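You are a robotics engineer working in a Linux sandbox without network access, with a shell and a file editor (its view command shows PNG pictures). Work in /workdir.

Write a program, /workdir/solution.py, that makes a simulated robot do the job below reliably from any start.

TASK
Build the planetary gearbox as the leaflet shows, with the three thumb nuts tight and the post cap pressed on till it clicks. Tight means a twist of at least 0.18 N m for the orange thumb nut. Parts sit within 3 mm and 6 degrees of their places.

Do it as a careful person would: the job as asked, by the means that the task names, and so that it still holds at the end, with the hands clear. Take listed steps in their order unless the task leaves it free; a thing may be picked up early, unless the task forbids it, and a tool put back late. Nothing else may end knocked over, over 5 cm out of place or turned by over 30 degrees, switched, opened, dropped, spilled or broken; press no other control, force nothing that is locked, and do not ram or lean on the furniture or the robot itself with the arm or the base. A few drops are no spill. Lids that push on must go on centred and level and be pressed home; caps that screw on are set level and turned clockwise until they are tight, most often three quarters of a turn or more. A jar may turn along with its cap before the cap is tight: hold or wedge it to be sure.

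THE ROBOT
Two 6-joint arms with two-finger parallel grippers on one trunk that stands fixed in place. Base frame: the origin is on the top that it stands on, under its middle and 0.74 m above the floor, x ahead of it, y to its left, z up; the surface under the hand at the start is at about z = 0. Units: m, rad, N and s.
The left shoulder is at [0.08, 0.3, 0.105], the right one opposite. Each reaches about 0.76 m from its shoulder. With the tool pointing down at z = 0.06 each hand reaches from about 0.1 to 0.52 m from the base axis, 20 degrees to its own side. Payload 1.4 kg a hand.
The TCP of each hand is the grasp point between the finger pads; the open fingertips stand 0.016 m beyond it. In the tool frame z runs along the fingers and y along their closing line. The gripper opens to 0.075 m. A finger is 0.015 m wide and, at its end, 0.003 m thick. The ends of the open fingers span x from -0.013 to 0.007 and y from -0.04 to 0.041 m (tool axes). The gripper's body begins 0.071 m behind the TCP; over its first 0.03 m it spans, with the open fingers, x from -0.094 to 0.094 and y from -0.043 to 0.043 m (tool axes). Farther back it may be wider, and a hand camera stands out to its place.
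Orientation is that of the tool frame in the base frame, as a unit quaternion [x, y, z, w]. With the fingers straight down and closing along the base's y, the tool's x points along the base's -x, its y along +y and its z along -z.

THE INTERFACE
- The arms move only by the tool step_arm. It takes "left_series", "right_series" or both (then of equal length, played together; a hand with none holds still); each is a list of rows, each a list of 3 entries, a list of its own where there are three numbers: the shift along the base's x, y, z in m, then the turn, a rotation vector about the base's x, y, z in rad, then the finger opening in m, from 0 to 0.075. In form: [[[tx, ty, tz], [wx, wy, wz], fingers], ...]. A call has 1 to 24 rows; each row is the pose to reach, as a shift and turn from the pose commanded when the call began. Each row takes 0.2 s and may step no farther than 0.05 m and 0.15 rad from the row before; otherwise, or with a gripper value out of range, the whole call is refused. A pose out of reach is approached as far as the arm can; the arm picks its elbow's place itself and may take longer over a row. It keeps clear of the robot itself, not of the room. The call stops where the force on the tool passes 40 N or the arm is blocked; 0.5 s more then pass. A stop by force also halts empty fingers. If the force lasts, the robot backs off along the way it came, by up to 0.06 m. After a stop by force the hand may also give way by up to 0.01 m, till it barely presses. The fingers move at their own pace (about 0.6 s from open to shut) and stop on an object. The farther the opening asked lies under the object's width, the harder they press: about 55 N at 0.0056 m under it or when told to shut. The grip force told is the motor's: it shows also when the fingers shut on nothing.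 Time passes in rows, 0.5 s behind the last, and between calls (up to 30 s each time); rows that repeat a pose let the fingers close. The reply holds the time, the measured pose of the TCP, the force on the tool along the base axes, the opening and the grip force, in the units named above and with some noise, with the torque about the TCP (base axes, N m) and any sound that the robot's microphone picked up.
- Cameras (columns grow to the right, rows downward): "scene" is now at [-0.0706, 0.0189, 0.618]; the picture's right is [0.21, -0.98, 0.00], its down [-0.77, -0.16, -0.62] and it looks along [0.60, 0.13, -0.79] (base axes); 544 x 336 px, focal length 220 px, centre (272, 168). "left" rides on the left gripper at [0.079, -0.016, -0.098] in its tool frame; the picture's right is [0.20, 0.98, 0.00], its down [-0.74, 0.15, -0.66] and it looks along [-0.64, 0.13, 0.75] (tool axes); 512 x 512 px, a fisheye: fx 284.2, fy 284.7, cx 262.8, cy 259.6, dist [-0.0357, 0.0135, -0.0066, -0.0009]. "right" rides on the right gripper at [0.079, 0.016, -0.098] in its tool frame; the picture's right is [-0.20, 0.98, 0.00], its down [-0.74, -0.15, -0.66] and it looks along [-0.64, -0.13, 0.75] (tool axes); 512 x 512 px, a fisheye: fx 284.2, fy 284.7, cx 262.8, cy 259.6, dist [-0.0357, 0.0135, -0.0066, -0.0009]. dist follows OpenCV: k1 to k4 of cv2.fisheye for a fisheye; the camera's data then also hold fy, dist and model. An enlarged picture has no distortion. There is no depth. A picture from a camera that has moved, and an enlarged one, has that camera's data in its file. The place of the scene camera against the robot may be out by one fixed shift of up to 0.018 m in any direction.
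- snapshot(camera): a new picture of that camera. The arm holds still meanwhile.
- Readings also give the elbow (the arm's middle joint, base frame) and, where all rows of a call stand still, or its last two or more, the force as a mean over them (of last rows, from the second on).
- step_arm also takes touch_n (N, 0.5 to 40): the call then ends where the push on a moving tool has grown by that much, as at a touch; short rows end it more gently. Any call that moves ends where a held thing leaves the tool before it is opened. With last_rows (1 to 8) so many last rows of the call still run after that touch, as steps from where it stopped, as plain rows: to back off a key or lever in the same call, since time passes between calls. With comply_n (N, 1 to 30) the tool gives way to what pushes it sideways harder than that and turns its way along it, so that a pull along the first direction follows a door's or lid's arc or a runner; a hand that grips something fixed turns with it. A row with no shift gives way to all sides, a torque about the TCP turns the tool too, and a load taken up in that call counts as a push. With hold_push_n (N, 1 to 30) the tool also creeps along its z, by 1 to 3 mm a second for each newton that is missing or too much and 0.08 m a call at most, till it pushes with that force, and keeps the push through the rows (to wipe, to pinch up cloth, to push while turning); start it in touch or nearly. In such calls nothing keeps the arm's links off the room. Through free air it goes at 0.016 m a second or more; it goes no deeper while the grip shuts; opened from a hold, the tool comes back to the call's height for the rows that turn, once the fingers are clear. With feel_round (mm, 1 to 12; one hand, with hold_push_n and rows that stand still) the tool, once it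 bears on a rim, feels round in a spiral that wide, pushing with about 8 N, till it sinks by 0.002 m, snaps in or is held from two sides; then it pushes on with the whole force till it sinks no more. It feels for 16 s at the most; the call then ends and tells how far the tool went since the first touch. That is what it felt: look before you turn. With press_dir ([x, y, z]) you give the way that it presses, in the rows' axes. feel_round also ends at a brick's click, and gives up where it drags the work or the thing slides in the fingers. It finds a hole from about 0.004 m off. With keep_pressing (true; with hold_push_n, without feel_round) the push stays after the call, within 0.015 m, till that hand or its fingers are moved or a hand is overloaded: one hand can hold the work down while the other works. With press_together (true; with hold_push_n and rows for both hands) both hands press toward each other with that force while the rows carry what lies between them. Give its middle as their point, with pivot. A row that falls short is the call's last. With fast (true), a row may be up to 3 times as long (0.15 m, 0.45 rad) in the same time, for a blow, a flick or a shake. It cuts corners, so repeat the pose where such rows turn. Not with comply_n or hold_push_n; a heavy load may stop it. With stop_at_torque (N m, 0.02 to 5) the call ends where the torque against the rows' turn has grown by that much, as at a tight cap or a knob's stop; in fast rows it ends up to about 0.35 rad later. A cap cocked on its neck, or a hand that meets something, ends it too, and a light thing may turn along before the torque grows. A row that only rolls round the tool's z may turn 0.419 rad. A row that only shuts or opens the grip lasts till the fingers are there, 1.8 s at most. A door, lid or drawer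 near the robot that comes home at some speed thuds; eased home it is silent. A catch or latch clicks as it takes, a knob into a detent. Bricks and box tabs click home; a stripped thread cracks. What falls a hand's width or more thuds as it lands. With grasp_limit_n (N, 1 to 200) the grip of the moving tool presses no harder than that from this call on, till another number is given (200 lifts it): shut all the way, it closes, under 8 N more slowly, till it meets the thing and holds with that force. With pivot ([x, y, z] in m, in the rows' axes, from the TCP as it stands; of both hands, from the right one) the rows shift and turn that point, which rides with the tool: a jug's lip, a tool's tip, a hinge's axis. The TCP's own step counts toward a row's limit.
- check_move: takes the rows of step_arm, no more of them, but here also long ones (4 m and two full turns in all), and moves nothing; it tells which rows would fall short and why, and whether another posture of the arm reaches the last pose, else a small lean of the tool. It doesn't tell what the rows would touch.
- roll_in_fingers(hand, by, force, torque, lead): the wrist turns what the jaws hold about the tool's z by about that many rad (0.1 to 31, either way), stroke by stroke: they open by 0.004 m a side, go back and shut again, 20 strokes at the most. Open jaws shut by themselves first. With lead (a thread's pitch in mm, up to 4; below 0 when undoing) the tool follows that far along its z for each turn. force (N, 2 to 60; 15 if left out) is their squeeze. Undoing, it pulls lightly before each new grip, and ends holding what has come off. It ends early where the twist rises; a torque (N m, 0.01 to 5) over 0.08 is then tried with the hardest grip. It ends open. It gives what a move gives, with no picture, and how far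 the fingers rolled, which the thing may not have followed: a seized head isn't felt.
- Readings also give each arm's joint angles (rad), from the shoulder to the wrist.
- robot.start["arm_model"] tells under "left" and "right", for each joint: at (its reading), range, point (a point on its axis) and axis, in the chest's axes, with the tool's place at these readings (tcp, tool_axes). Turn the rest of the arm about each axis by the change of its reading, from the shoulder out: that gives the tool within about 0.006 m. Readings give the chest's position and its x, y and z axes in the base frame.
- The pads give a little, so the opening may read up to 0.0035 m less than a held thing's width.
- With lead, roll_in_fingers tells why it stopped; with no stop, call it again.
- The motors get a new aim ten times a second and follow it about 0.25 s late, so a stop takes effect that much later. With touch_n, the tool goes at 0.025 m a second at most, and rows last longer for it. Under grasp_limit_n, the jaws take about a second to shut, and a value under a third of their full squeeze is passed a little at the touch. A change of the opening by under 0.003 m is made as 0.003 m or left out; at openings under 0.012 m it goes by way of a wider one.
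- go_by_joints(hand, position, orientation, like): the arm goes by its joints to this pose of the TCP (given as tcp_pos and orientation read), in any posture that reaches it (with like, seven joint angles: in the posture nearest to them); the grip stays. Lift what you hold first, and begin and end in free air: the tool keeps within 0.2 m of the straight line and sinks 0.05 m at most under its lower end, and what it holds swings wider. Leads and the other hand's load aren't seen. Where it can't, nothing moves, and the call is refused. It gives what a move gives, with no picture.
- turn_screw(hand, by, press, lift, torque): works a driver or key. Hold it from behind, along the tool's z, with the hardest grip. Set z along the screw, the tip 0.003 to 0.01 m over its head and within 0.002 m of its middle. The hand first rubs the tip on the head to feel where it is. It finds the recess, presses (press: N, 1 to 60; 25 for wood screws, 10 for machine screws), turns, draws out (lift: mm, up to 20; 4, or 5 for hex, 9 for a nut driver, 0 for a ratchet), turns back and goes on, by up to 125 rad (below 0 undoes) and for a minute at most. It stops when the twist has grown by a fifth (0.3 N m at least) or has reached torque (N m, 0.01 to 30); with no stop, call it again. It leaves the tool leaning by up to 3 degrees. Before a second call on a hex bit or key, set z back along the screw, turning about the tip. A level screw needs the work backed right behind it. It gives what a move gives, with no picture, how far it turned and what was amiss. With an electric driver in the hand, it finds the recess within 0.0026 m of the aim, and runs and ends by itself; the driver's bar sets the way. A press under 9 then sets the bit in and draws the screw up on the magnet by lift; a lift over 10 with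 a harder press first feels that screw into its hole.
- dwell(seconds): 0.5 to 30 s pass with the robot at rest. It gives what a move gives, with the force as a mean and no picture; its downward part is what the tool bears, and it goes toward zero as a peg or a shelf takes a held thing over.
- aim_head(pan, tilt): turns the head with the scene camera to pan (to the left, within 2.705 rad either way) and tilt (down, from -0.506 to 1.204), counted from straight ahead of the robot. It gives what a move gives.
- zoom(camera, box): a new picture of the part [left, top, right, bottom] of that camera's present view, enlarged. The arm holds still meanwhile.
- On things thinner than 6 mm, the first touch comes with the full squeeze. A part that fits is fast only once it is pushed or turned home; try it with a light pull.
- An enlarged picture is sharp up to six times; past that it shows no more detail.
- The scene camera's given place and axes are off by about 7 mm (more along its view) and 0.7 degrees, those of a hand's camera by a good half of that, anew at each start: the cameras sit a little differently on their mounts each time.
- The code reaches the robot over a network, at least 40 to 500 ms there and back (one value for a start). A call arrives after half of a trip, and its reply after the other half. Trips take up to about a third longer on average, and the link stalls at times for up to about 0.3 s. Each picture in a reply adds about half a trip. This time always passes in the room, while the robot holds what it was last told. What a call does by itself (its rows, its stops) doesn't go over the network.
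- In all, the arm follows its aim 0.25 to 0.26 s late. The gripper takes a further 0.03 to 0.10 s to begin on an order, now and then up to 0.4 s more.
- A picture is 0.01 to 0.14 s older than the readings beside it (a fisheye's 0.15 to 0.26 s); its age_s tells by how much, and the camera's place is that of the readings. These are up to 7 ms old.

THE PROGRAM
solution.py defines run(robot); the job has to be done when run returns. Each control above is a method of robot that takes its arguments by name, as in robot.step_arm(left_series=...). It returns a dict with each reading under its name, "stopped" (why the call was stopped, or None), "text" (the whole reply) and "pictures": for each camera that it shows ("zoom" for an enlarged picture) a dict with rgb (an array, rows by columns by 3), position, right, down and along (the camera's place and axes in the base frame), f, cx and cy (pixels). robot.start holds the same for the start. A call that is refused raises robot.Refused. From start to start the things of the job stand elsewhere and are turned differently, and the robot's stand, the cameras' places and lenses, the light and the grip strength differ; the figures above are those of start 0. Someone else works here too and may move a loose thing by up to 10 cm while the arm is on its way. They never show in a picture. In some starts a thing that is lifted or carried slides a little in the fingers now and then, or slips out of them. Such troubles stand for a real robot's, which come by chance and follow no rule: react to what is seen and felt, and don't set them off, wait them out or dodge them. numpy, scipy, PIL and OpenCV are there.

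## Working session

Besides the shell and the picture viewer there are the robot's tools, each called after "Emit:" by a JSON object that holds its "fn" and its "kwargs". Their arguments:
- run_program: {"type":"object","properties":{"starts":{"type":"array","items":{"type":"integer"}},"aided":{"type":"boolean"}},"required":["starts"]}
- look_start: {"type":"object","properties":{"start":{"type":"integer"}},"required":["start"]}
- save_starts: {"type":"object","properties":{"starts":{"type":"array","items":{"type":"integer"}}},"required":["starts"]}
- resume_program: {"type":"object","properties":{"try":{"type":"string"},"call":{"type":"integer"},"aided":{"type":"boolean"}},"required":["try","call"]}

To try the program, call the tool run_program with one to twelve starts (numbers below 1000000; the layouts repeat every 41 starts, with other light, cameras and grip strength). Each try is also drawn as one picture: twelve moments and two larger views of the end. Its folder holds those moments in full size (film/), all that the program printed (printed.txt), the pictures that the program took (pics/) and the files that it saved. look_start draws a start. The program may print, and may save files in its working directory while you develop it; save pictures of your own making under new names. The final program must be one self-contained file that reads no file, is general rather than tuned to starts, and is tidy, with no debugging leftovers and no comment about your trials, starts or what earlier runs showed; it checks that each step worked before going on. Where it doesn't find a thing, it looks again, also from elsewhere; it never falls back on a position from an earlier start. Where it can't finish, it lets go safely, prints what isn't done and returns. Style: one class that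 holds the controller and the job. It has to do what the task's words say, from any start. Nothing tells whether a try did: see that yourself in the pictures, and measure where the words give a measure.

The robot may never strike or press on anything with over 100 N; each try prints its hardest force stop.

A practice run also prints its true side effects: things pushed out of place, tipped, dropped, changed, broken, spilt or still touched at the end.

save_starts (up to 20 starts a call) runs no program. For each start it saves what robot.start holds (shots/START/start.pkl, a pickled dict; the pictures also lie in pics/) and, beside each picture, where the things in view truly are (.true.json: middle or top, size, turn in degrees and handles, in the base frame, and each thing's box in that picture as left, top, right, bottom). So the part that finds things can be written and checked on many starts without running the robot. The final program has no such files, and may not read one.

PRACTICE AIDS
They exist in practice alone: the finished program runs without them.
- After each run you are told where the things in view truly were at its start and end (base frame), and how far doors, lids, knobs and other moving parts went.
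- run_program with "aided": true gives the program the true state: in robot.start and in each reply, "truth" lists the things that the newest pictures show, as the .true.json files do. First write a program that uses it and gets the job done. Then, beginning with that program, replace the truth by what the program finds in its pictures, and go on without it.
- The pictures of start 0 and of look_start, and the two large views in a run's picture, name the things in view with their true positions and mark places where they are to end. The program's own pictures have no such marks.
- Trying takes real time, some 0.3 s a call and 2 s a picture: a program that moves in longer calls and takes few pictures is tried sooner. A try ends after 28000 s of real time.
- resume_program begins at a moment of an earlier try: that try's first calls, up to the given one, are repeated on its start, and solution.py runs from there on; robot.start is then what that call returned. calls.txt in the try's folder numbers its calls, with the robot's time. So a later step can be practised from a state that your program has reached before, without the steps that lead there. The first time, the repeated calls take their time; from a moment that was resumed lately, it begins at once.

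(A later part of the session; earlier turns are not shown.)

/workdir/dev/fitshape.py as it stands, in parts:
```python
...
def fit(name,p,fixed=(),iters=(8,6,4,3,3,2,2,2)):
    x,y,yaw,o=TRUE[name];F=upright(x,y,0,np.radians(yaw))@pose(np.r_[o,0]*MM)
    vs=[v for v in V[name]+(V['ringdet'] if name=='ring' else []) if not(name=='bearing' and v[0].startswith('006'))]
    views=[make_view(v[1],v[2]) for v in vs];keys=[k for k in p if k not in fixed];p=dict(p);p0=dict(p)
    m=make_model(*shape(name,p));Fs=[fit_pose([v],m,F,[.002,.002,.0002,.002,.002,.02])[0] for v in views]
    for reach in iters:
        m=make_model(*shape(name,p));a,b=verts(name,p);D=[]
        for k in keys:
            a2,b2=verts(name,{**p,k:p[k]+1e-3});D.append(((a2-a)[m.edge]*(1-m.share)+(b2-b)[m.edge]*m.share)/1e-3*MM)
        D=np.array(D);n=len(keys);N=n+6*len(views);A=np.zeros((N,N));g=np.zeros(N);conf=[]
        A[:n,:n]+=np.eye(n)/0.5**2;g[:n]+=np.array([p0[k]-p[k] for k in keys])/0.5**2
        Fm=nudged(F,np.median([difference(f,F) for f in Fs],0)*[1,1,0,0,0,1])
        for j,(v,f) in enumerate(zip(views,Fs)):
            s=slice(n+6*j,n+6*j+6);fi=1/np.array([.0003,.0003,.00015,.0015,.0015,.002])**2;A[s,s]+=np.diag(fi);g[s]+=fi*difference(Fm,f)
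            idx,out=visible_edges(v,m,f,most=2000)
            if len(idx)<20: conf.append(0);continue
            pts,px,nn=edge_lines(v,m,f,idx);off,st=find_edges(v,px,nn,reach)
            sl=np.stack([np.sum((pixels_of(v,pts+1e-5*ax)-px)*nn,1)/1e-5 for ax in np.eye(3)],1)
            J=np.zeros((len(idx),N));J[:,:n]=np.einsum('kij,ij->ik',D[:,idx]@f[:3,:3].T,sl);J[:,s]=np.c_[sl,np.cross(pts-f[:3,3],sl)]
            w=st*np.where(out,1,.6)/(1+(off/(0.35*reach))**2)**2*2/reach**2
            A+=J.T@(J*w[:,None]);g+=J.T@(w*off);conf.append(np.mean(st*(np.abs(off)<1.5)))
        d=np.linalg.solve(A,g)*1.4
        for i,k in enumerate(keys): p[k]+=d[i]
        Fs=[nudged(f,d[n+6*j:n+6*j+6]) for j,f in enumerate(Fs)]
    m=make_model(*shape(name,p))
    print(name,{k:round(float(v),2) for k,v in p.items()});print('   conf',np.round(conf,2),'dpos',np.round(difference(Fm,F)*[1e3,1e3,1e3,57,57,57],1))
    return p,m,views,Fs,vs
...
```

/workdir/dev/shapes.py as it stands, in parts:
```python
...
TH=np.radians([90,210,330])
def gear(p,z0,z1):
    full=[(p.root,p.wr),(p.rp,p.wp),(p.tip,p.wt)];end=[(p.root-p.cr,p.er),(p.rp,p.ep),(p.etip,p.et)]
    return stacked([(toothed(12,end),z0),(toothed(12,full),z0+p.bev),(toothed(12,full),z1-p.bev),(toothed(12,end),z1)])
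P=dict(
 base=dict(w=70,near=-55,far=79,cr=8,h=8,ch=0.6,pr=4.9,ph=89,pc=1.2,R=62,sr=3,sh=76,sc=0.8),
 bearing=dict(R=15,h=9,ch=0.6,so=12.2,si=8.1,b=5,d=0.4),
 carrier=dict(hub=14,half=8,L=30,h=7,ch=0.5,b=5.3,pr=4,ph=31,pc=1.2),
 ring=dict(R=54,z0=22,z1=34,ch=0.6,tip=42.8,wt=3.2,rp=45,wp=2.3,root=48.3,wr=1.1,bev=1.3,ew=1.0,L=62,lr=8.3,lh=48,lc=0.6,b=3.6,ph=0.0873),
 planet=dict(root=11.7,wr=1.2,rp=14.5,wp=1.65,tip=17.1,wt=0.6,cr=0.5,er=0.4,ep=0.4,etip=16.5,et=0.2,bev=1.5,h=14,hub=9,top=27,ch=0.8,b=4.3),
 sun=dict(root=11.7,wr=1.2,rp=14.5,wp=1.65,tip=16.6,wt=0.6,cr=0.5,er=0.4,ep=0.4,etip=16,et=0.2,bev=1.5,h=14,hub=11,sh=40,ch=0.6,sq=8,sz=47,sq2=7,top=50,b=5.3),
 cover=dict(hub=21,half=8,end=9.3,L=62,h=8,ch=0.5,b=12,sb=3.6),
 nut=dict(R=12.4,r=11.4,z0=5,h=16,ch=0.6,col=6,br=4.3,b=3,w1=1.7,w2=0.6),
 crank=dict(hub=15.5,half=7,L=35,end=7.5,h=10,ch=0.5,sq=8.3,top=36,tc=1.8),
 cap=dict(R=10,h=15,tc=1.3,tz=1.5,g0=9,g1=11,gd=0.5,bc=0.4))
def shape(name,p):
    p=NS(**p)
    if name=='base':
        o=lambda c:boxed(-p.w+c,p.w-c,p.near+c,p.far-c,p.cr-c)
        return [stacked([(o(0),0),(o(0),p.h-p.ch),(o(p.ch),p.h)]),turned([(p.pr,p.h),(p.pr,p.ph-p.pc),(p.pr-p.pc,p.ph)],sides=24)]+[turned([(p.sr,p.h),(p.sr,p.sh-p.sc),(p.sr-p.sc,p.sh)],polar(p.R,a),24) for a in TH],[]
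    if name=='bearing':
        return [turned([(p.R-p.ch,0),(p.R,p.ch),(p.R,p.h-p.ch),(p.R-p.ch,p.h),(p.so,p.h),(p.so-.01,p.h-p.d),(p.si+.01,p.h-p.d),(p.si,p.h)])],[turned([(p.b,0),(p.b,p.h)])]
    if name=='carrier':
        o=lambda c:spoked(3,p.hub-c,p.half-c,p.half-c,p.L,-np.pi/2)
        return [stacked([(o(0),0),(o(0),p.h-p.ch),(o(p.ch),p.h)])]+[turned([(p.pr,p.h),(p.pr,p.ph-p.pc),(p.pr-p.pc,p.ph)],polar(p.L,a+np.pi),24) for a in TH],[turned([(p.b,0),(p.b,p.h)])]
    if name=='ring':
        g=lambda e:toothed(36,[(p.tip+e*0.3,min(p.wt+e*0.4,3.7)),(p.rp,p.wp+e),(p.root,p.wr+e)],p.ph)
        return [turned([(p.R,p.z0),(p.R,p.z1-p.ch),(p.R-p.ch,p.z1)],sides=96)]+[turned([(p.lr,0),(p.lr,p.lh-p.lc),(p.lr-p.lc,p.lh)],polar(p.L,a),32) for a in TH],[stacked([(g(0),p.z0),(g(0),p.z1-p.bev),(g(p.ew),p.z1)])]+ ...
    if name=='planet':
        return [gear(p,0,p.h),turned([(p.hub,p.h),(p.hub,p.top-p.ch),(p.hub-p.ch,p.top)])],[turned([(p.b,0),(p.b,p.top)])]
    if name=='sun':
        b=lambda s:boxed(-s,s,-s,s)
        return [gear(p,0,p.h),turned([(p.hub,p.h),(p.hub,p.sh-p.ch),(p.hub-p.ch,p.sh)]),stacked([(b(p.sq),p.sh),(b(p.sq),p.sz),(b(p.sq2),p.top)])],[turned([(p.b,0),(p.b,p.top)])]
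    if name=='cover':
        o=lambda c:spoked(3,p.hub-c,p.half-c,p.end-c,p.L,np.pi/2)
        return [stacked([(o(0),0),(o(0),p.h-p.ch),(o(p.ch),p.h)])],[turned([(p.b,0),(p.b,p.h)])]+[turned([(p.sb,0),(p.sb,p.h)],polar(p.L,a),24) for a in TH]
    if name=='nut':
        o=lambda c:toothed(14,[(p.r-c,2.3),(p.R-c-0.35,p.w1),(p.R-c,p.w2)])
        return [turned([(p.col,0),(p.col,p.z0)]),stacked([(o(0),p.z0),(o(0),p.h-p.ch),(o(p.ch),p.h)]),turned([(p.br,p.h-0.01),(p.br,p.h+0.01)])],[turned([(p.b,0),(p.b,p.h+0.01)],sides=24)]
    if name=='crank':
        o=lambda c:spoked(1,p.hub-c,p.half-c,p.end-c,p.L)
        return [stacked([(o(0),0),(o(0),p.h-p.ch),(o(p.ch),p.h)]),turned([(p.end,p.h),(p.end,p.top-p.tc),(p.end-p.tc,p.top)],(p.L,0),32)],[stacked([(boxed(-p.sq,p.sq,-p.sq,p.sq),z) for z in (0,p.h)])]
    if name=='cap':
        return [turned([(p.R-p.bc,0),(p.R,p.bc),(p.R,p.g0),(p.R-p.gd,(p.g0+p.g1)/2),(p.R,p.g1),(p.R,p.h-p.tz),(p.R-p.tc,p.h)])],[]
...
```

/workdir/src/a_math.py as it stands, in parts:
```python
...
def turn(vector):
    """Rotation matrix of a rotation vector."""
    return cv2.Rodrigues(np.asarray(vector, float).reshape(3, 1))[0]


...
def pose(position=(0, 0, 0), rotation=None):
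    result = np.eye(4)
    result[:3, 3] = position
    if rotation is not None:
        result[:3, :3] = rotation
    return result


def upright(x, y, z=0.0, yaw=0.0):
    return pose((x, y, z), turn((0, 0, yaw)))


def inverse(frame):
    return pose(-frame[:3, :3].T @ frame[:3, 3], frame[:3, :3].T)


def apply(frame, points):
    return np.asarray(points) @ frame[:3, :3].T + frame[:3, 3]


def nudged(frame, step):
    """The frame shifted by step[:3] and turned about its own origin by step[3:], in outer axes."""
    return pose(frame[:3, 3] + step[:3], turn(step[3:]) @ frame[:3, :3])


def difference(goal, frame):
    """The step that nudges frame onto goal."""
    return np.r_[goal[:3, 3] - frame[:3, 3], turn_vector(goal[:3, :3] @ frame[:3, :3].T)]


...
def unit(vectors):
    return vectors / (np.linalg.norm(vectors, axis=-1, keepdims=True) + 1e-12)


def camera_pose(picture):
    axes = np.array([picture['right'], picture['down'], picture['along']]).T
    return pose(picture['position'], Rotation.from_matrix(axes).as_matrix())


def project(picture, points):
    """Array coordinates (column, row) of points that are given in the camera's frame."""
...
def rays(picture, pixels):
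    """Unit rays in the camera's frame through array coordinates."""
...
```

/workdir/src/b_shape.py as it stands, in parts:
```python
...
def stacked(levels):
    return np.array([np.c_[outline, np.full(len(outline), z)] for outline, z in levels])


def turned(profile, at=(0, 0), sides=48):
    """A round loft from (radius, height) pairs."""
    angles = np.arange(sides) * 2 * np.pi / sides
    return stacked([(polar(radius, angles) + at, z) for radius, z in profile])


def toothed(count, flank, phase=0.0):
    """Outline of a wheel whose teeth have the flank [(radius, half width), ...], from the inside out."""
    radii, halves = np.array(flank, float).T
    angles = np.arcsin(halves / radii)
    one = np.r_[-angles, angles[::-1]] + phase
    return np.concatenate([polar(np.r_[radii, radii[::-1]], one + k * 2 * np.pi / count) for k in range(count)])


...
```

View /tmp/m.png

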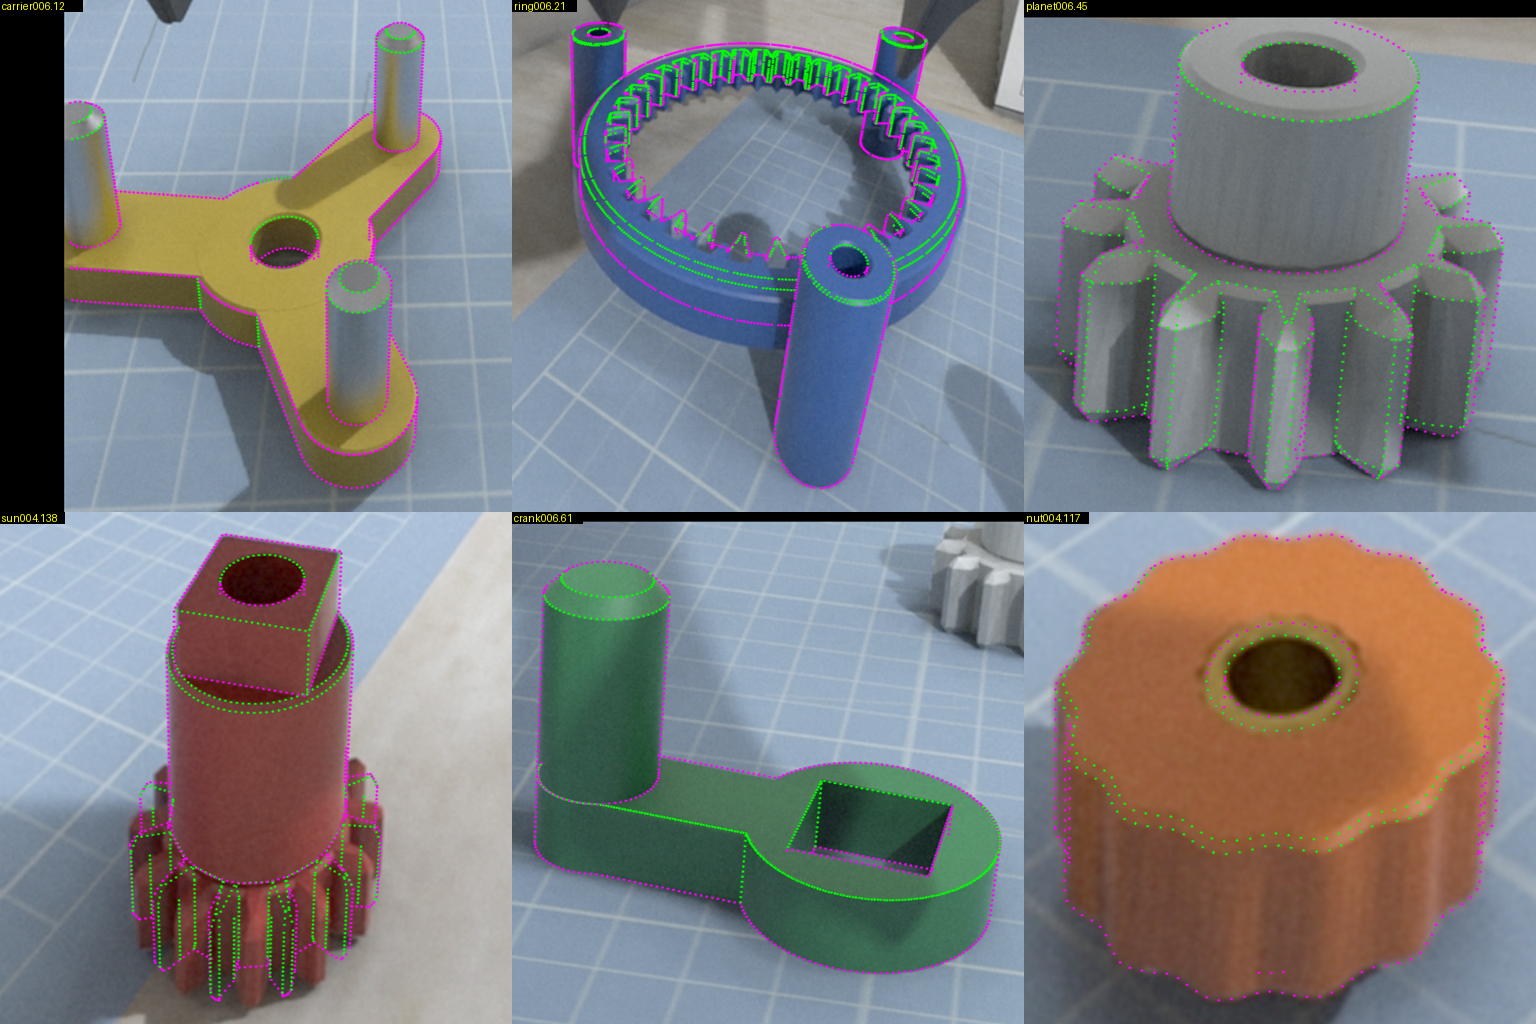

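```bash
cd /workdir/dev; python3 - <<'EOF'
s=open('shapes.py').read()
s=s.replace("ring=dict(R=54,z0=22,z1=34,ch=0.6","ring=dict(R=54.5,z0=16,z1=30,ch=0.8")
s=s.replace("def gear(p,z0,z1):","def gear(p,z0,z1,ph=0):").replace("toothed(12,end)","toothed(12,end,ph)").replace("toothed(12,full)","toothed(12,full,ph)")
s=s.replace("return [gear(p,0,p.h),turned([(p.hub,p.h),(p.hub,p.sh-p.ch)","return [gear(p,0,p.h,p.ph),turned([(p.hub,p.h),(p.hub,p.sh-p.ch)").replace("sun=dict(","sun=dict(ph=0.2618,").replace("hub=11,sh=40","hub=11.5,sh=41")
s=s.replace("stacked([(b(p.sq),p.sh),(b(p.sq),p.sz),(b(p.sq2),p.top)])","stacked([(b(p.sq),p.sh),(b(p.sq),p.top)])").replace("sz=47,sq2=7,","")
s=s.replace("[turned([(p.b,0),(p.b,p.top)])]\n    if name=='sun'","[turned([(p.b,0),(p.b,p.top-p.bc),(p.b+p.bc,p.top)])]\n    if name=='sun'").replace("ch=0.8,b=4.3)","ch=0.8,b=4.3,bc=0.8)")
s=s.replace("return [stacked([(o(0),0),(o(0),p.h-p.ch),(o(p.ch),p.h)])]+[turned([(p.pr,p.h)","return [stacked([(o(0),0),(o(0),p.h)])]+[turned([(p.pr,p.h)").replace("L=30,h=7,ch=0.5,","L=30,h=7.5,").replace("ph=31,pc=1.2","ph=31,pc=1.6")
s=s.replace("return [stacked([(o(0),0),(o(0),p.h-p.ch),(o(p.ch),p.h)]),turned([(p.end","return [stacked([(o(0),0),(o(0),p.h)]),turned([(p.end").replace("h=10,ch=0.5,sq=8.3","h=10,sq=8.45")
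open('shapes.py','w').write(s)
s=open('fitshape.py').read()
s=s.replace("F=upright(x,y,0,","F=upright(x,y,-0.0004,").replace("[.0003,.0003,.00015,.0015,.0015,.002]","[.0003,.0003,.0003,.0015,.0015,.002]").replace("print('   conf',","print('   z',np.round(np.median([f[2,3] for f in Fs])*1e3,2),'conf',")
open('fitshape.py','w').write(s)
EOF
python3 fitshape.py carrier planet crank nut ring:5 sun:1 bearing:0 cap:6 cover:0 base:0
```

```text
carrier {'hub': 13.98, 'half': 8.05, 'L': 30.1, 'h': 7.3, 'b': 5.23, 'pr': 4.02, 'ph': 30.64, 'pc': 1.62}
   z -0.3 conf [0.81 0.84 0.78 0.84 0.88 0.82 0.79 0.83] dpos [-0.   0.4  0.   0.   0.  -0.3]
planet {'root': 12.35, 'wr': 1.86, 'rp': 14.49, 'wp': 1.98, 'tip': 16.97, 'wt': 0.74, 'cr': 0.52, 'er': 0.92, 'ep': 0.48, 'etip': 15.74, 'et': 0.21, 'bev': 1.62, 'h': 14.07, 'hub': 9.05, 'top': 27.1, 'ch': 0.63, 'b': 4.31, 'bc': 0.63}
   z -0.39 conf [0.64 0.63 0.6  0.57 0.63 0.55 0.57 0.6 ] dpos [ 0.1  0.2  0.   0.   0.  -0.2]
crank {'hub': 15.54, 'half': 6.91, 'L': 35.07, 'end': 7.44, 'h': 9.68, 'sq': 8.46, 'top': 35.82, 'tc': 1.96}
   z -0.37 conf [0.75 0.8  0.79 0.68 0.72 0.77 0.78 0.79 0.74] dpos [-0.4  0.9  0.   0.   0.  -0.2]
nut {'R': 12.9, 'r': 12.15, 'z0': 5.47, 'h': 15.78, 'ch': 0.38, 'col': 6.0, 'br': 4.36, 'b': 3.33, 'w1': 1.44, 'w2': 0.32}
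   z -0.39 conf [0.82 0.7  0.79 0.83 0.74 0.59 0.7  0.64] dpos [0.3 0.4 0.  0.  0.  0. ]
ring {'R': 56.05, 'z0': 17.29, 'z1': 30.14, 'ch': -0.01, 'tip': 43.17, 'wt': 2.23, 'rp': 45.08, 'wp': 1.84, 'root': 48.03, 'wr': 1.36, 'bev': 1.78, 'ew': 1.01, 'L': 62.11, 'lr': 8.41, 'lh': 47.8, 'lc': 0.39, 'b': 3.35, 'ph': 0.09}
   z -0.29 conf [0.68 0.68 0.66 0.68 0.58 0.54 0.48 0.49 0.58 0.48 0.5  0.26 0.44 0.47] dpos [0.5 0.7 0.  0.  0.  0.2]
sun {'ph': 0.26, 'root': 11.99, 'wr': 1.57, 'rp': 13.86, 'wp': 2.06, 'tip': 16.85, 'wt': 0.73, 'cr': 0.28, 'er': 0.91, 'ep': 0.58, 'etip': 15.77, 'et': 0.26, 'bev': 1.62, 'h': 14.06, 'hub': 11.53, 'sh': 41.12, 'ch': 0.68, 'sq': 8.04, 'top': 50.06, 'b': 5.11}
   z -0.42 conf [0.75 0.74 0.73 0.73 0.67 0.76 0.09] dpos [-0.1  1.1  0.   0.   0.   0.1]
bearing {'R': 14.91, 'h': 8.85, 'ch': -0.04, 'so': 12.29, 'si': 8.04, 'b': 5.11, 'd': 0.2}
   z -0.43 conf [0.81 0.86] dpos [ 0.1  0.3  0.   0.   0.  -0. ]
cap {'R': 9.95, 'h': 15.17, 'tc': 1.46, 'tz': 1.59, 'g0': 9.23, 'g1': 11.12, 'gd': 0.28, 'bc': 0.42}
   z -0.4 conf [0.56 0.7  0.62 0.57 0.61 0.21 0.61 0.65 0.69] dpos [-0.3  1.1  0.   0.   0.   0. ]
cover {'hub': 20.92, 'half': 8.1, 'end': 9.42, 'L': 62.19, 'h': 7.68, 'ch': -0.01, 'b': 12.25, 'sb': 3.47}
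   z -0.29 conf [0.83 0.82 0.84] dpos [-0.   0.8  0.   0.   0.   0.1]
base {'w': 70.18, 'near': -57.12, 'far': 77.5, 'cr': 7.81, 'h': 9.43, 'ch': -0.05, 'pr': 4.05, 'ph': 88.88, 'pc': 1.16, 'R': 61.67, 'sr': 2.11, 'sh': 76.48, 'sc': 0.44}
   z -0.33 conf [0.68 0.76 0.71 0.83 0.7  0.75 0.74 0.75] dpos [ 0.2 -1.4  0.   0.   0.  -0.3]
```

View /tmp/m.png

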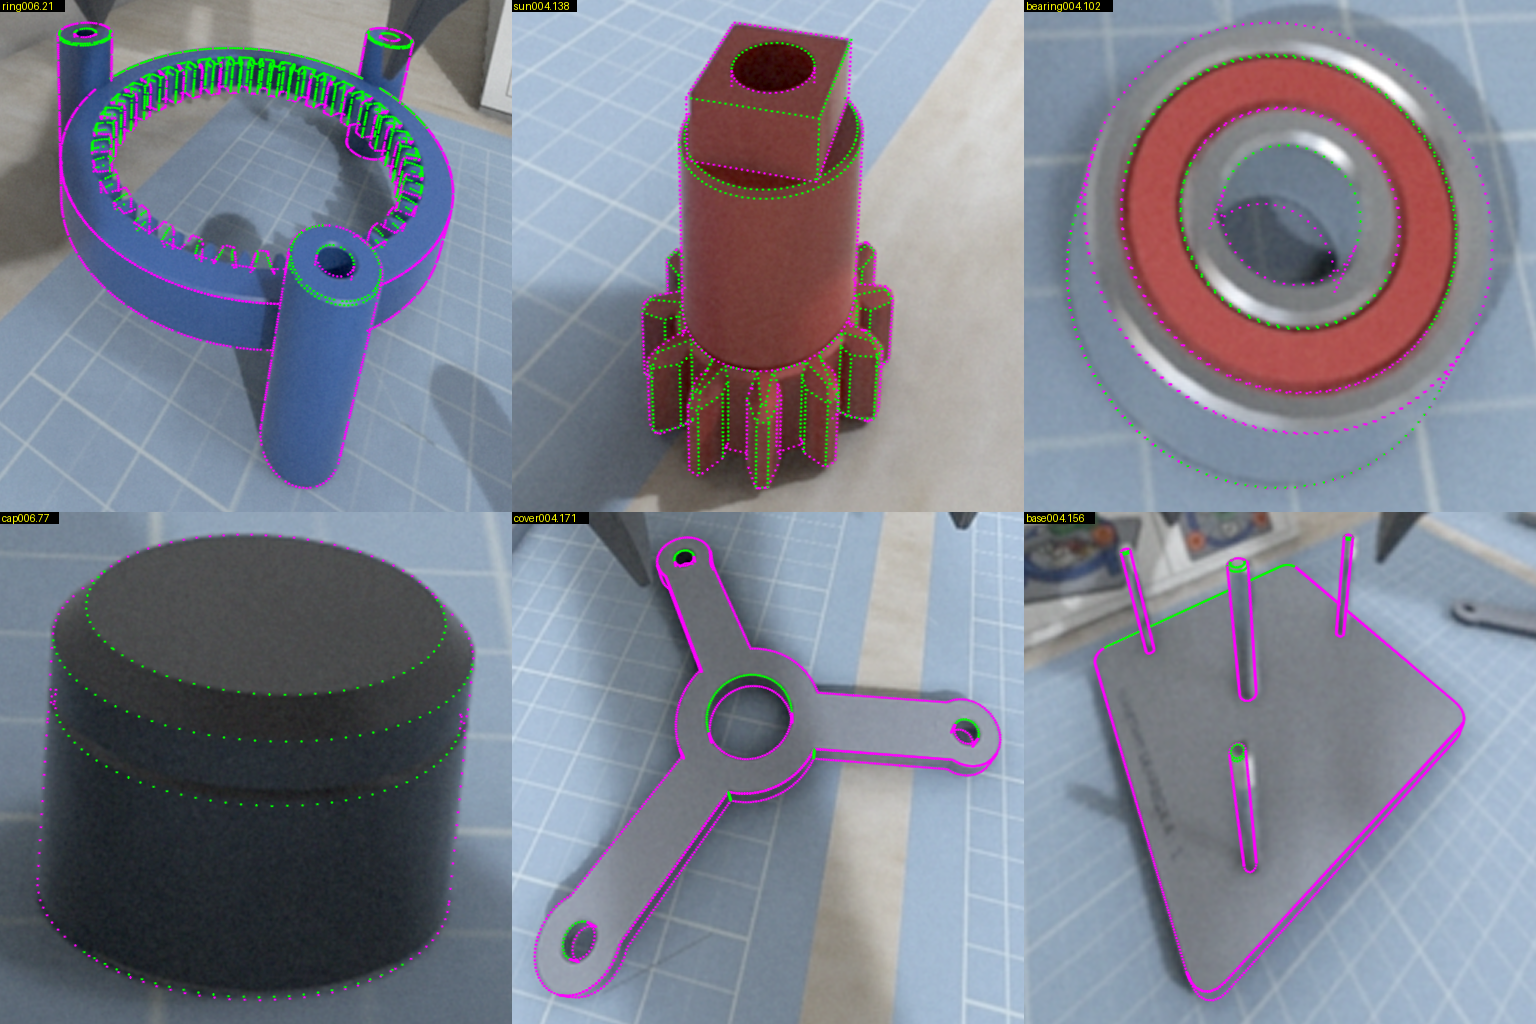

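```bash
cd /workdir
cat > src/e_arm.py <<'EOF'

# ---------------------------------------------------------------- arm kinematics
# Joint angles: turn of the foot, shoulder, elbow, wrist pitch, wrist side, roll; alike for both arms.

def arm_geometry(start, side):
    """Link lengths and joint limits from the robot's own model of an arm."""
    model, real = start['arm_model'][side], [0, 1, 3, 4, 5, 6]
    points = np.array(model['point'])[real] + start['chest position']
    axes, at = unit(np.array(model['axis'])[real]), np.array(model['at'])[real]
    tool = np.array(model['tool_axes'])
    tcp = np.array(model['tcp']) + start['chest position']
    signs = np.sign([axes[0, 2], 1, 1, 1, axes[4] @ tool[0], axes[5] @ tool[2]])
    wrist = points[4] + axes[4] * ((points[5] - points[4]) @ axes[4])
    upper, fore = points[2] - points[1], points[3] - points[2]
    bend = np.arccos(unit(upper) @ unit(fore)) - at[2]
    limits = (np.array(model['range'])[real] - [[0], [0], [-bend], [bend], [np.pi / 2], [0]]) * signs[:, None]
    return SimpleNamespace(
        foot=np.r_[points[0, :2], points[1, 2]], shoulder=np.linalg.norm((points[1] - points[0])[:2]),
        upper=np.linalg.norm(upper), fore=np.linalg.norm(fore), wrist=np.linalg.norm(wrist - points[3]),
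        hand=tool @ (tcp - wrist), low=limits.min(1), high=limits.max(1))


def link_frames(arm, angles):
    """Frames at the shoulder, the elbow, the wrist's pitch joint, the wrist's centre and the TCP."""
    frame = pose(arm.foot, turn((0, 0, angles[0]))) @ pose((arm.shoulder, 0, 0), turn((0, angles[1], 0)))
    frames = [frame]
    for shift, rotation in (((0, 0, arm.upper), turn((0, angles[2], 0))), ((0, 0, arm.fore), turn((0, angles[3], 0))),
                            ((0, 0, arm.wrist), turn((angles[4], 0, 0)) @ turn((0, 0, angles[5]))), (arm.hand, None)):
        frames.append(frames[-1] @ pose(shift, rotation))
    return frames


def forward(arm, angles):
    return link_frames(arm, angles)[-1]


def backward(arm, tool):
    """Joint angles for a pose of the TCP, or None where the links are too short."""
    wrist = tool[:3, 3] - tool[:3, :3] @ arm.hand - arm.foot
    heading = np.arctan2(wrist[1], wrist[0])
    local = turn((0, 0, -heading)) @ tool[:3, :3]
    pitch = np.arctan2(local[0, 2], local[2, 2]) % (2 * np.pi)
    out = np.hypot(wrist[0], wrist[1]) - arm.shoulder - arm.wrist * np.sin(pitch)
    rise = wrist[2] - arm.wrist * np.cos(pitch)
    cosine = (out ** 2 + rise ** 2 - arm.upper ** 2 - arm.fore ** 2) / (2 * arm.upper * arm.fore)
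    if abs(cosine) > 1:
        return None
    elbow = np.arccos(cosine)
    shoulder = np.arctan2(out, rise) - np.arctan2(arm.fore * np.sin(elbow), arm.upper + arm.fore * cosine)
    return np.array([heading, shoulder, elbow, pitch - shoulder - elbow,
                     -np.arcsin(local[1, 2]), np.arctan2(local[1, 0], local[1, 1])])


def hand_pose(position, yaw, tilt):
    """The fingers point down, tilted away from the camera's side toward the heading yaw."""
    return pose(position, turn((0, 0, yaw)) @ turn((0, np.pi - tilt, 0)))


def zoom_box(picture, points, least=0.15):
    """The box of a camera's picture whose enlargement just shows these points of the camera's frame."""
    flat = points[:, :2] / np.maximum(points[:, 2:], 0.02)
    centre, half = (flat.min(0) + flat.max(0)) / 2, np.ptp(flat, axis=0) / 2
    size = np.array(picture['rgb'].shape[1::-1])
    half = size / size.max() * max(least, (half * size.max() / size).max())
    wanted = np.r_[centre - half, centre + half]
    box = np.tile(project(picture, np.r_[centre, 1.0]), 2) + [-20, -20, 20, 20]
    for _ in range(30):
        corners = rays(picture, box[[[0, 1], [2, 1], [0, 3], [2, 3]]] - 0.5)
        corners = corners[:, :2] / np.maximum(corners[:, 2:], 0.1)
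        box += (wanted - np.r_[corners.min(0), corners.max(0)]) * picture['f'] * 0.6 / (1 + 1.5 * np.max(wanted ** 2))
        box = np.clip(box, [0, 0, 20, 20], np.r_[size - 20, size])
    return [round(float(edge), 1) for edge in box]

EOF
cat > dev/lib.py <<'EOF'
import sys,pickle,os
sys.path.insert(0,'/workdir/dev')
for f in ('a_math','b_shape','d_fit','e_arm'): exec(open(f'/workdir/src/{f}.py').read())
def rpose(r,side): return pose(r[side+'_tcp_pos'],Rotation.from_quat(r[side+'_orientation']).as_matrix())
class Dev:
    def __init__(s,robot):
        s.robot=robot;s.r=robot.start;s.log=[('start',{},robot.start,None)]
        s.arm={k:arm_geometry(s.r,k) for k in ('left','right')}
        s.cmd={k:rpose(s.r,k) for k in s.arm};s.w={k:0.075 for k in s.arm}
    def call(s,fn,tag=None,**kw):
        r=getattr(s.robot,fn)(**kw)
        if 'left_tcp_pos' in r: s.r=r
        s.log.append((fn,dict(kw,tag=tag),r,{k:v.copy() for k,v in s.cmd.items()}));return r
    def rows(s,side,Ts,w=None,tag=None,**kw):
        if w is not None: s.w[side]=w
        rows=[[difference(T,s.cmd[side])[:3].tolist(),difference(T,s.cmd[side])[3:].tolist(),float(s.w[side])] for T in Ts]
        s.cmd[side]=Ts[-1].copy();r=s.call('step_arm',tag=tag,**{side+'_series':rows},**kw)
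        if r['stopped'] or 'reach' in r['text']: print(len(s.log)-1,r['stopped'],[l for l in r['text'].split('\n') if 'reach' in l])
        return r
    def goq(s,side,q,hold=2,**kw):
        a=s.arm[side];q0=backward(a,s.cmd[side]);n=1
        while True:
            Ts=[forward(a,q0+(q-q0)*i/n) for i in range(n+1)];d=np.array([difference(x,y) for x,y in zip(Ts[1:],Ts)])
            if np.linalg.norm(d[:,:3],axis=1).max()<0.045 and np.linalg.norm(d[:,3:],axis=1).max()<0.14: break
            n+=1
        Ts=Ts[1:]+[Ts[-1]]*hold
        for i in range(0,len(Ts),24): r=s.rows(side,Ts[i:i+24],**kw)
        return r
    def go(s,side,T,**kw): return s.goq(side,backward(s.arm[side],T),**kw)
    def save(s): pickle.dump(s.log,open('exp.pkl','wb'))
EOF
python3 - <<'EOF'
exec(open('/workdir/dev/lib.py').read())
L=pickle.load(open('/workdir/runs/004_start0/exp.pkl','rb'));st=L[0][2]
for side in ('left','right'):
    a=arm_geometry(st,side);print(a)
    for l in L[::23]:
        if 'left_tcp_pos' in l[2]:
            T=rpose(l[2],side);q=backward(a,T)
            if side=='left':print(np.round(q,3),l[2][side+'_joint angles'],np.abs(difference(forward(a,q),T)).max())
EOF
cat > solution.py <<'EOF'
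exec(open('/workdir/dev/lib.py').read())
def run(robot):
    d=Dev(robot);rng=np.random.default_rng(1)
    tr={t['name']:t for t in robot.start['truth']};B=np.array(tr['gearbox base']['centre']);B[2]=0
    d.goq('right',np.array([-0.9,-0.3,1.7,1.2,0,0]))
    side='left';a=d.arm[side];cam=robot.start['pictures'][side];X=inverse(rpose(robot.start,side))@camera_pose(cam)
    d.go(side,hand_pose(d.cmd[side][:3,3]+[-0.03,0,0.04],np.arctan2(d.cmd[side][1,3]-0.3,d.cmd[side][0,3]-0.06),0.35))
    n=0;P=[]
    while n<36:
        p=B+[rng.uniform(-0.12,0.02),rng.uniform(-0.2,0.25),rng.uniform(0.135,0.19)];az=np.arctan2(p[1]-0.3,p[0]-0.06)
        T=hand_pose(p,az+rng.uniform(-1.6,1.6),rng.uniform(-0.1,0.7));T=nudged(T,np.r_[0,0,0,rng.normal(size=3)*0.15])
        q=backward(a,T)
        if q is None or np.any(q<a.low+0.1) or np.any(q>a.high-0.1) or q[2]<0.6 or np.hypot(p[0]-0.06,p[1]-0.3)<0.24 or np.hypot(p[0],p[1])<0.22 or T[2,2]>-0.7: continue
        n+=1;P.append(q)
    P.sort(key=lambda q:(q[5]>0,q[0]*(1 if q[5]>0 else -1)))
    for q in P:
        d.goq(side,q,hold=4);p=d.call('snapshot',camera=side,tag='cal')['pictures'][side]
        pts=apply(inverse(camera_pose(p)),np.array([B+[x,y,z] for x in (-0.08,0.08) for y in (-0.08,0.08) for z in (0,0.05)]))
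        u=project(p,pts.mean(0))
        if abs(u[0]-262)<110 and 60<u[1]<260: d.call('zoom',camera=side,box=zoom_box(p,pts),tag='base')
    d.save()
EOF
```

```text
namespace(foot=array([0.0601, 0.2998, 0.1049]), shoulder=np.float64(0.020000249998437525), upper=np.float64(0.2640279151907995), fore=np.float64(0.25230808548280814), wrist=np.float64(0.0739500608848658), hand=array([ 4.39530985e-02, -7.68434751e-05,  1.66288386e-01]), low=array([-3.01942   , -1.53589   , -0.20508492, -1.29589508, -1.53589367,
       -2.05949   ]), high=array([2.58309   , 2.05949   , 2.81433508, 1.77588492, 1.53588633,
       2.05949   ]))
[-0.003  0.433  1.031  1.669  0.01  -0.011] [0.003, 0.433, 0.0, 1.272, 1.428, 1.56, 0.012] 2.410909018808883e-16
[ 0.31   0.43   1.071  1.491 -0.008  0.011] [-0.309, 0.431, 0.0, 1.311, 1.251, 1.58, -0.01] 1.734849904899457e-16
[ 0.019 -0.028  1.889  0.775 -0.033 -1.055] [-0.017, -0.028, 0.0, 2.129, 0.534, 1.604, 1.058] 1.7942506486829796e-16
[-1.076 -0.153  1.954  0.845  0.01  -0.004] [1.077, -0.152, 0.0, 2.194, 0.604, 1.562, 0.003] 1.034021186362945e-16
namespace(foot=array([ 0.0601, -0.3002,  0.1049]), shoulder=np.float64(0.020000249998437525), upper=np.float64(0.2640630985200318), fore=np.float64(0.25229756241390844), wrist=np.float64(0.07396240622984453), hand=array([ 4.40585812e-02, -4.43364983e-05,  1.66369685e-01]), low=array([-2.58309   , -1.53589   , -0.20483096, -1.29614904, -1.53588633,
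       -2.05949   ]), high=array([3.01942   , 2.05949   , 2.81458904, 1.77563096, 1.53589367,
       2.05949   ]))
```

Emit:
{"fn": "run_program", "kwargs": {"starts": [0,5,7], "aided": true}}

```text
start 0: the program ran to its end; ended at 116 s after 88 calls; force stops 0; side effects: none; picture: runs/007_start0/film.png
truly, at the start (base frame, m): gearbox base middle [0.408, 0.011, 0.045], turned -179.0 degrees; sealed bearing middle [0.22, 0.308, 0.005], turned -121.0 degrees; planet carrier middle [0.286, 0.167, 0.016], turned -156.0 degrees; ring gear middle [0.396, 0.404, 0.024], turned 6.0 degrees; planet gear middle [0.433, 0.251, 0.014], turned 36.0 degrees; planet gear middle [0.074, 0.157, 0.014], turned 63.0 degrees; planet gear middle [0.247, 0.473, 0.014], turned -177.0 degrees; sun gear middle [0.15, -0.02, 0.025], turned -165.0 degrees; three-armed cover middle [0.331, -0.175, 0.004], turned -172.0 degrees; hand crank middle [0.343, 0.282, 0.018], turned 84.0 degrees; orange thumb nut middle [0.207, 0.027, 0.008], turned -112.0 degrees; orange thumb nut middle [0.114, -0.171, 0.008], turned 164.0 degrees; orange thumb nut middle [0.185, 0.083, 0.008], turned 62.0 degrees; post cap middle [0.374, 0.212, 0.008], turned 122.0 degrees; driver module middle [0.395, -0.283, 0.019], turned -90.0 degrees; yellow fuse middle [0.395, -0.348, 0.017], turned -90.0 degrees
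truly, at the end (base frame, m): gearbox base middle [0.408, 0.011, 0.045], turned -179.0 degrees; sealed bearing middle [0.22, 0.308, 0.005], turned -121.0 degrees; planet carrier middle [0.286, 0.167, 0.016], turned -156.0 degrees; ring gear middle [0.396, 0.404, 0.024], turned 6.0 degrees; planet gear middle [0.433, 0.251, 0.014], turned 36.0 degrees; planet gear middle [0.074, 0.157, 0.014], turned 63.0 degrees; planet gear middle [0.247, 0.473, 0.014], turned -177.0 degrees; sun gear middle [0.15, -0.02, 0.025], turned -165.0 degrees; three-armed cover middle [0.331, -0.175, 0.004], turned -172.0 degrees; hand crank middle [0.343, 0.282, 0.018], turned 84.0 degrees; orange thumb nut middle [0.207, 0.027, 0.008], turned -112.0 degrees; orange thumb nut middle [0.114, -0.171, 0.008], turned 164.0 degrees; orange thumb nut middle [0.185, 0.083, 0.008], turned 62.0 degrees; post cap middle [0.374, 0.212, 0.008], turned 122.0 degrees; controller base middle [0.26, -0.518, 0.025], turned -90.0 degrees; cross screwdriver middle [0.304, -0.733, 0.101], turned 0.0 degrees

start 5: the program ran to its end; ended at 121 s after 85 calls; force stops 0; side effects: none; picture: runs/007_start5/film.png
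truly, at the start (base frame, m): gearbox base middle [0.31, 0.195, 0.045], turned -98.0 degrees; sealed bearing middle [0.291, 0.45, 0.005], turned 103.0 degrees; planet carrier middle [0.169, 0.268, 0.016], turned -108.0 degrees; ring gear middle [0.411, 0.421, 0.024], turned 86.0 degrees; planet gear middle [0.307, 0.54, 0.014], turned -11.0 degrees; planet gear middle [0.245, 0.394, 0.014], turned 166.0 degrees; planet gear middle [0.121, 0.505, 0.014], turned -114.0 degrees; sun gear middle [0.467, 0.211, 0.025], turned 153.0 degrees; three-armed cover middle [0.388, -0.064, 0.004], turned 157.0 degrees; hand crank middle [0.267, 0.019, 0.018], turned 103.0 degrees; orange thumb nut middle [0.26, -0.042, 0.008], turned -13.0 degrees; orange thumb nut middle [0.078, 0.158, 0.008], turned -107.0 degrees; orange thumb nut middle [0.452, 0.126, 0.008], turned 13.0 degrees; post cap middle [0.435, 0.296, 0.008], turned 36.0 degrees; yellow fuse middle [0.395, -0.248, 0.017], turned -90.0 degrees; radio module middle [0.445, -0.248, 0.024], turned -90.0 degrees
truly, at the end (base frame, m): gearbox base middle [0.31, 0.195, 0.045], turned -98.0 degrees; sealed bearing middle [0.291, 0.45, 0.005], turned 103.0 degrees; planet carrier middle [0.169, 0.268, 0.016], turned -108.0 degrees; ring gear middle [0.411, 0.421, 0.024], turned 86.0 degrees; planet gear middle [0.307, 0.54, 0.014], turned -11.0 degrees; planet gear middle [0.245, 0.394, 0.014], turned 166.0 degrees; sun gear middle [0.467, 0.211, 0.025], turned 153.0 degrees; three-armed cover middle [0.388, -0.064, 0.004], turned 157.0 degrees; hand crank middle [0.267, 0.019, 0.018], turned 103.0 degrees; orange thumb nut middle [0.26, -0.042, 0.008], turned -13.0 degrees; orange thumb nut middle [0.078, 0.158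, 0.008], turned -107.0 degrees; orange thumb nut middle [0.452, 0.126, 0.008], turned 13.0 degrees; post cap middle [0.435, 0.296, 0.008], turned 36.0 degrees; cross screwdriver middle [0.304, -0.633, 0.101], turned 0.0 degrees; cover screw middle [0.195, -0.601, 0.017], turned -90.0 degrees; controller base middle [0.26, -0.418, 0.025], turned -90.0 degrees
truly, parts that move: way bar (green end pushed in: it drives in; red: o slides from -5 (shut) to 5 (open) mm: 5 at the start, 5 to 5 on the way, 5 at the end; electric cross screwdriver shaft turns from 0 (shut) to 360 (open) degrees: -0 at the start, -0 to -0 on the way, -0 at the end

start 7: the program ran to its end; ended at 142 s after 93 calls; force stops 0; side effects: none; picture: runs/007_start7/film.png
truly, at the start (base frame, m): gearbox base middle [0.287, 0.003, 0.045], turned -95.0 degrees; sealed bearing middle [0.156, 0.167, 0.005], turned 77.0 degrees; planet carrier middle [0.447, -0.083, 0.016], turned 48.0 degrees; ring gear middle [0.368, 0.306, 0.024], turned 31.0 degrees; planet gear middle [0.13, 0.028, 0.014], turned 175.0 degrees; planet gear middle [0.444, 0.158, 0.014], turned 53.0 degrees; planet gear middle [0.173, 0.255, 0.014], turned 72.0 degrees; sun gear middle [0.451, 0.059, 0.025], turned 167.0 degrees; three-armed cover middle [0.426, -0.26, 0.004], turned 133.0 degrees; hand crank middle [0.237, -0.146, 0.018], turned 61.0 degrees; orange thumb nut middle [0.169, -0.213, 0.008], turned -158.0 degrees; orange thumb nut middle [0.285, -0.24, 0.008], turned 107.0 degrees; orange thumb nut middle [0.147, -0.054, 0.008], turned -148.0 degrees; post cap middle [0.279, 0.162, 0.008], turned -174.0 degrees; driver module middle [0.395, -0.383, 0.019], turned -90.0 degrees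; driver module middle [0.345, -0.383, 0.019], turned -90.0 degrees
truly, at the end (base frame, m): gearbox base middle [0.287, 0.003, 0.045], turned -95.0 degrees; sealed bearing middle [0.156, 0.167, 0.005], turned 77.0 degrees; planet carrier middle [0.447, -0.083, 0.016], turned 48.0 degrees; ring gear middle [0.368, 0.306, 0.024], turned 31.0 degrees; planet gear middle [0.13, 0.028, 0.014], turned 175.0 degrees; planet gear middle [0.444, 0.158, 0.014], turned 53.0 degrees; planet gear middle [0.173, 0.255, 0.014], turned 72.0 degrees; sun gear middle [0.451, 0.059, 0.025], turned 167.0 degrees; three-armed cover middle [0.426, -0.26, 0.004], turned 133.0 degrees; hand crank middle [0.237, -0.146, 0.018], turned 61.0 degrees; orange thumb nut middle [0.169, -0.213, 0.008], turned -158.0 degrees; orange thumb nut middle [0.285, -0.24, 0.008], turned 107.0 degrees; orange thumb nut middle [0.147, -0.054, 0.008], turned -148.0 degrees; post cap middle [0.279, 0.162, 0.008], turned -174.0 degrees; red fuse middle [0.245, -0.448, 0.017], turned -90.0 degrees; terminal plug middle [0.195, -0.448, 0.019], turned -90.0 degrees
```

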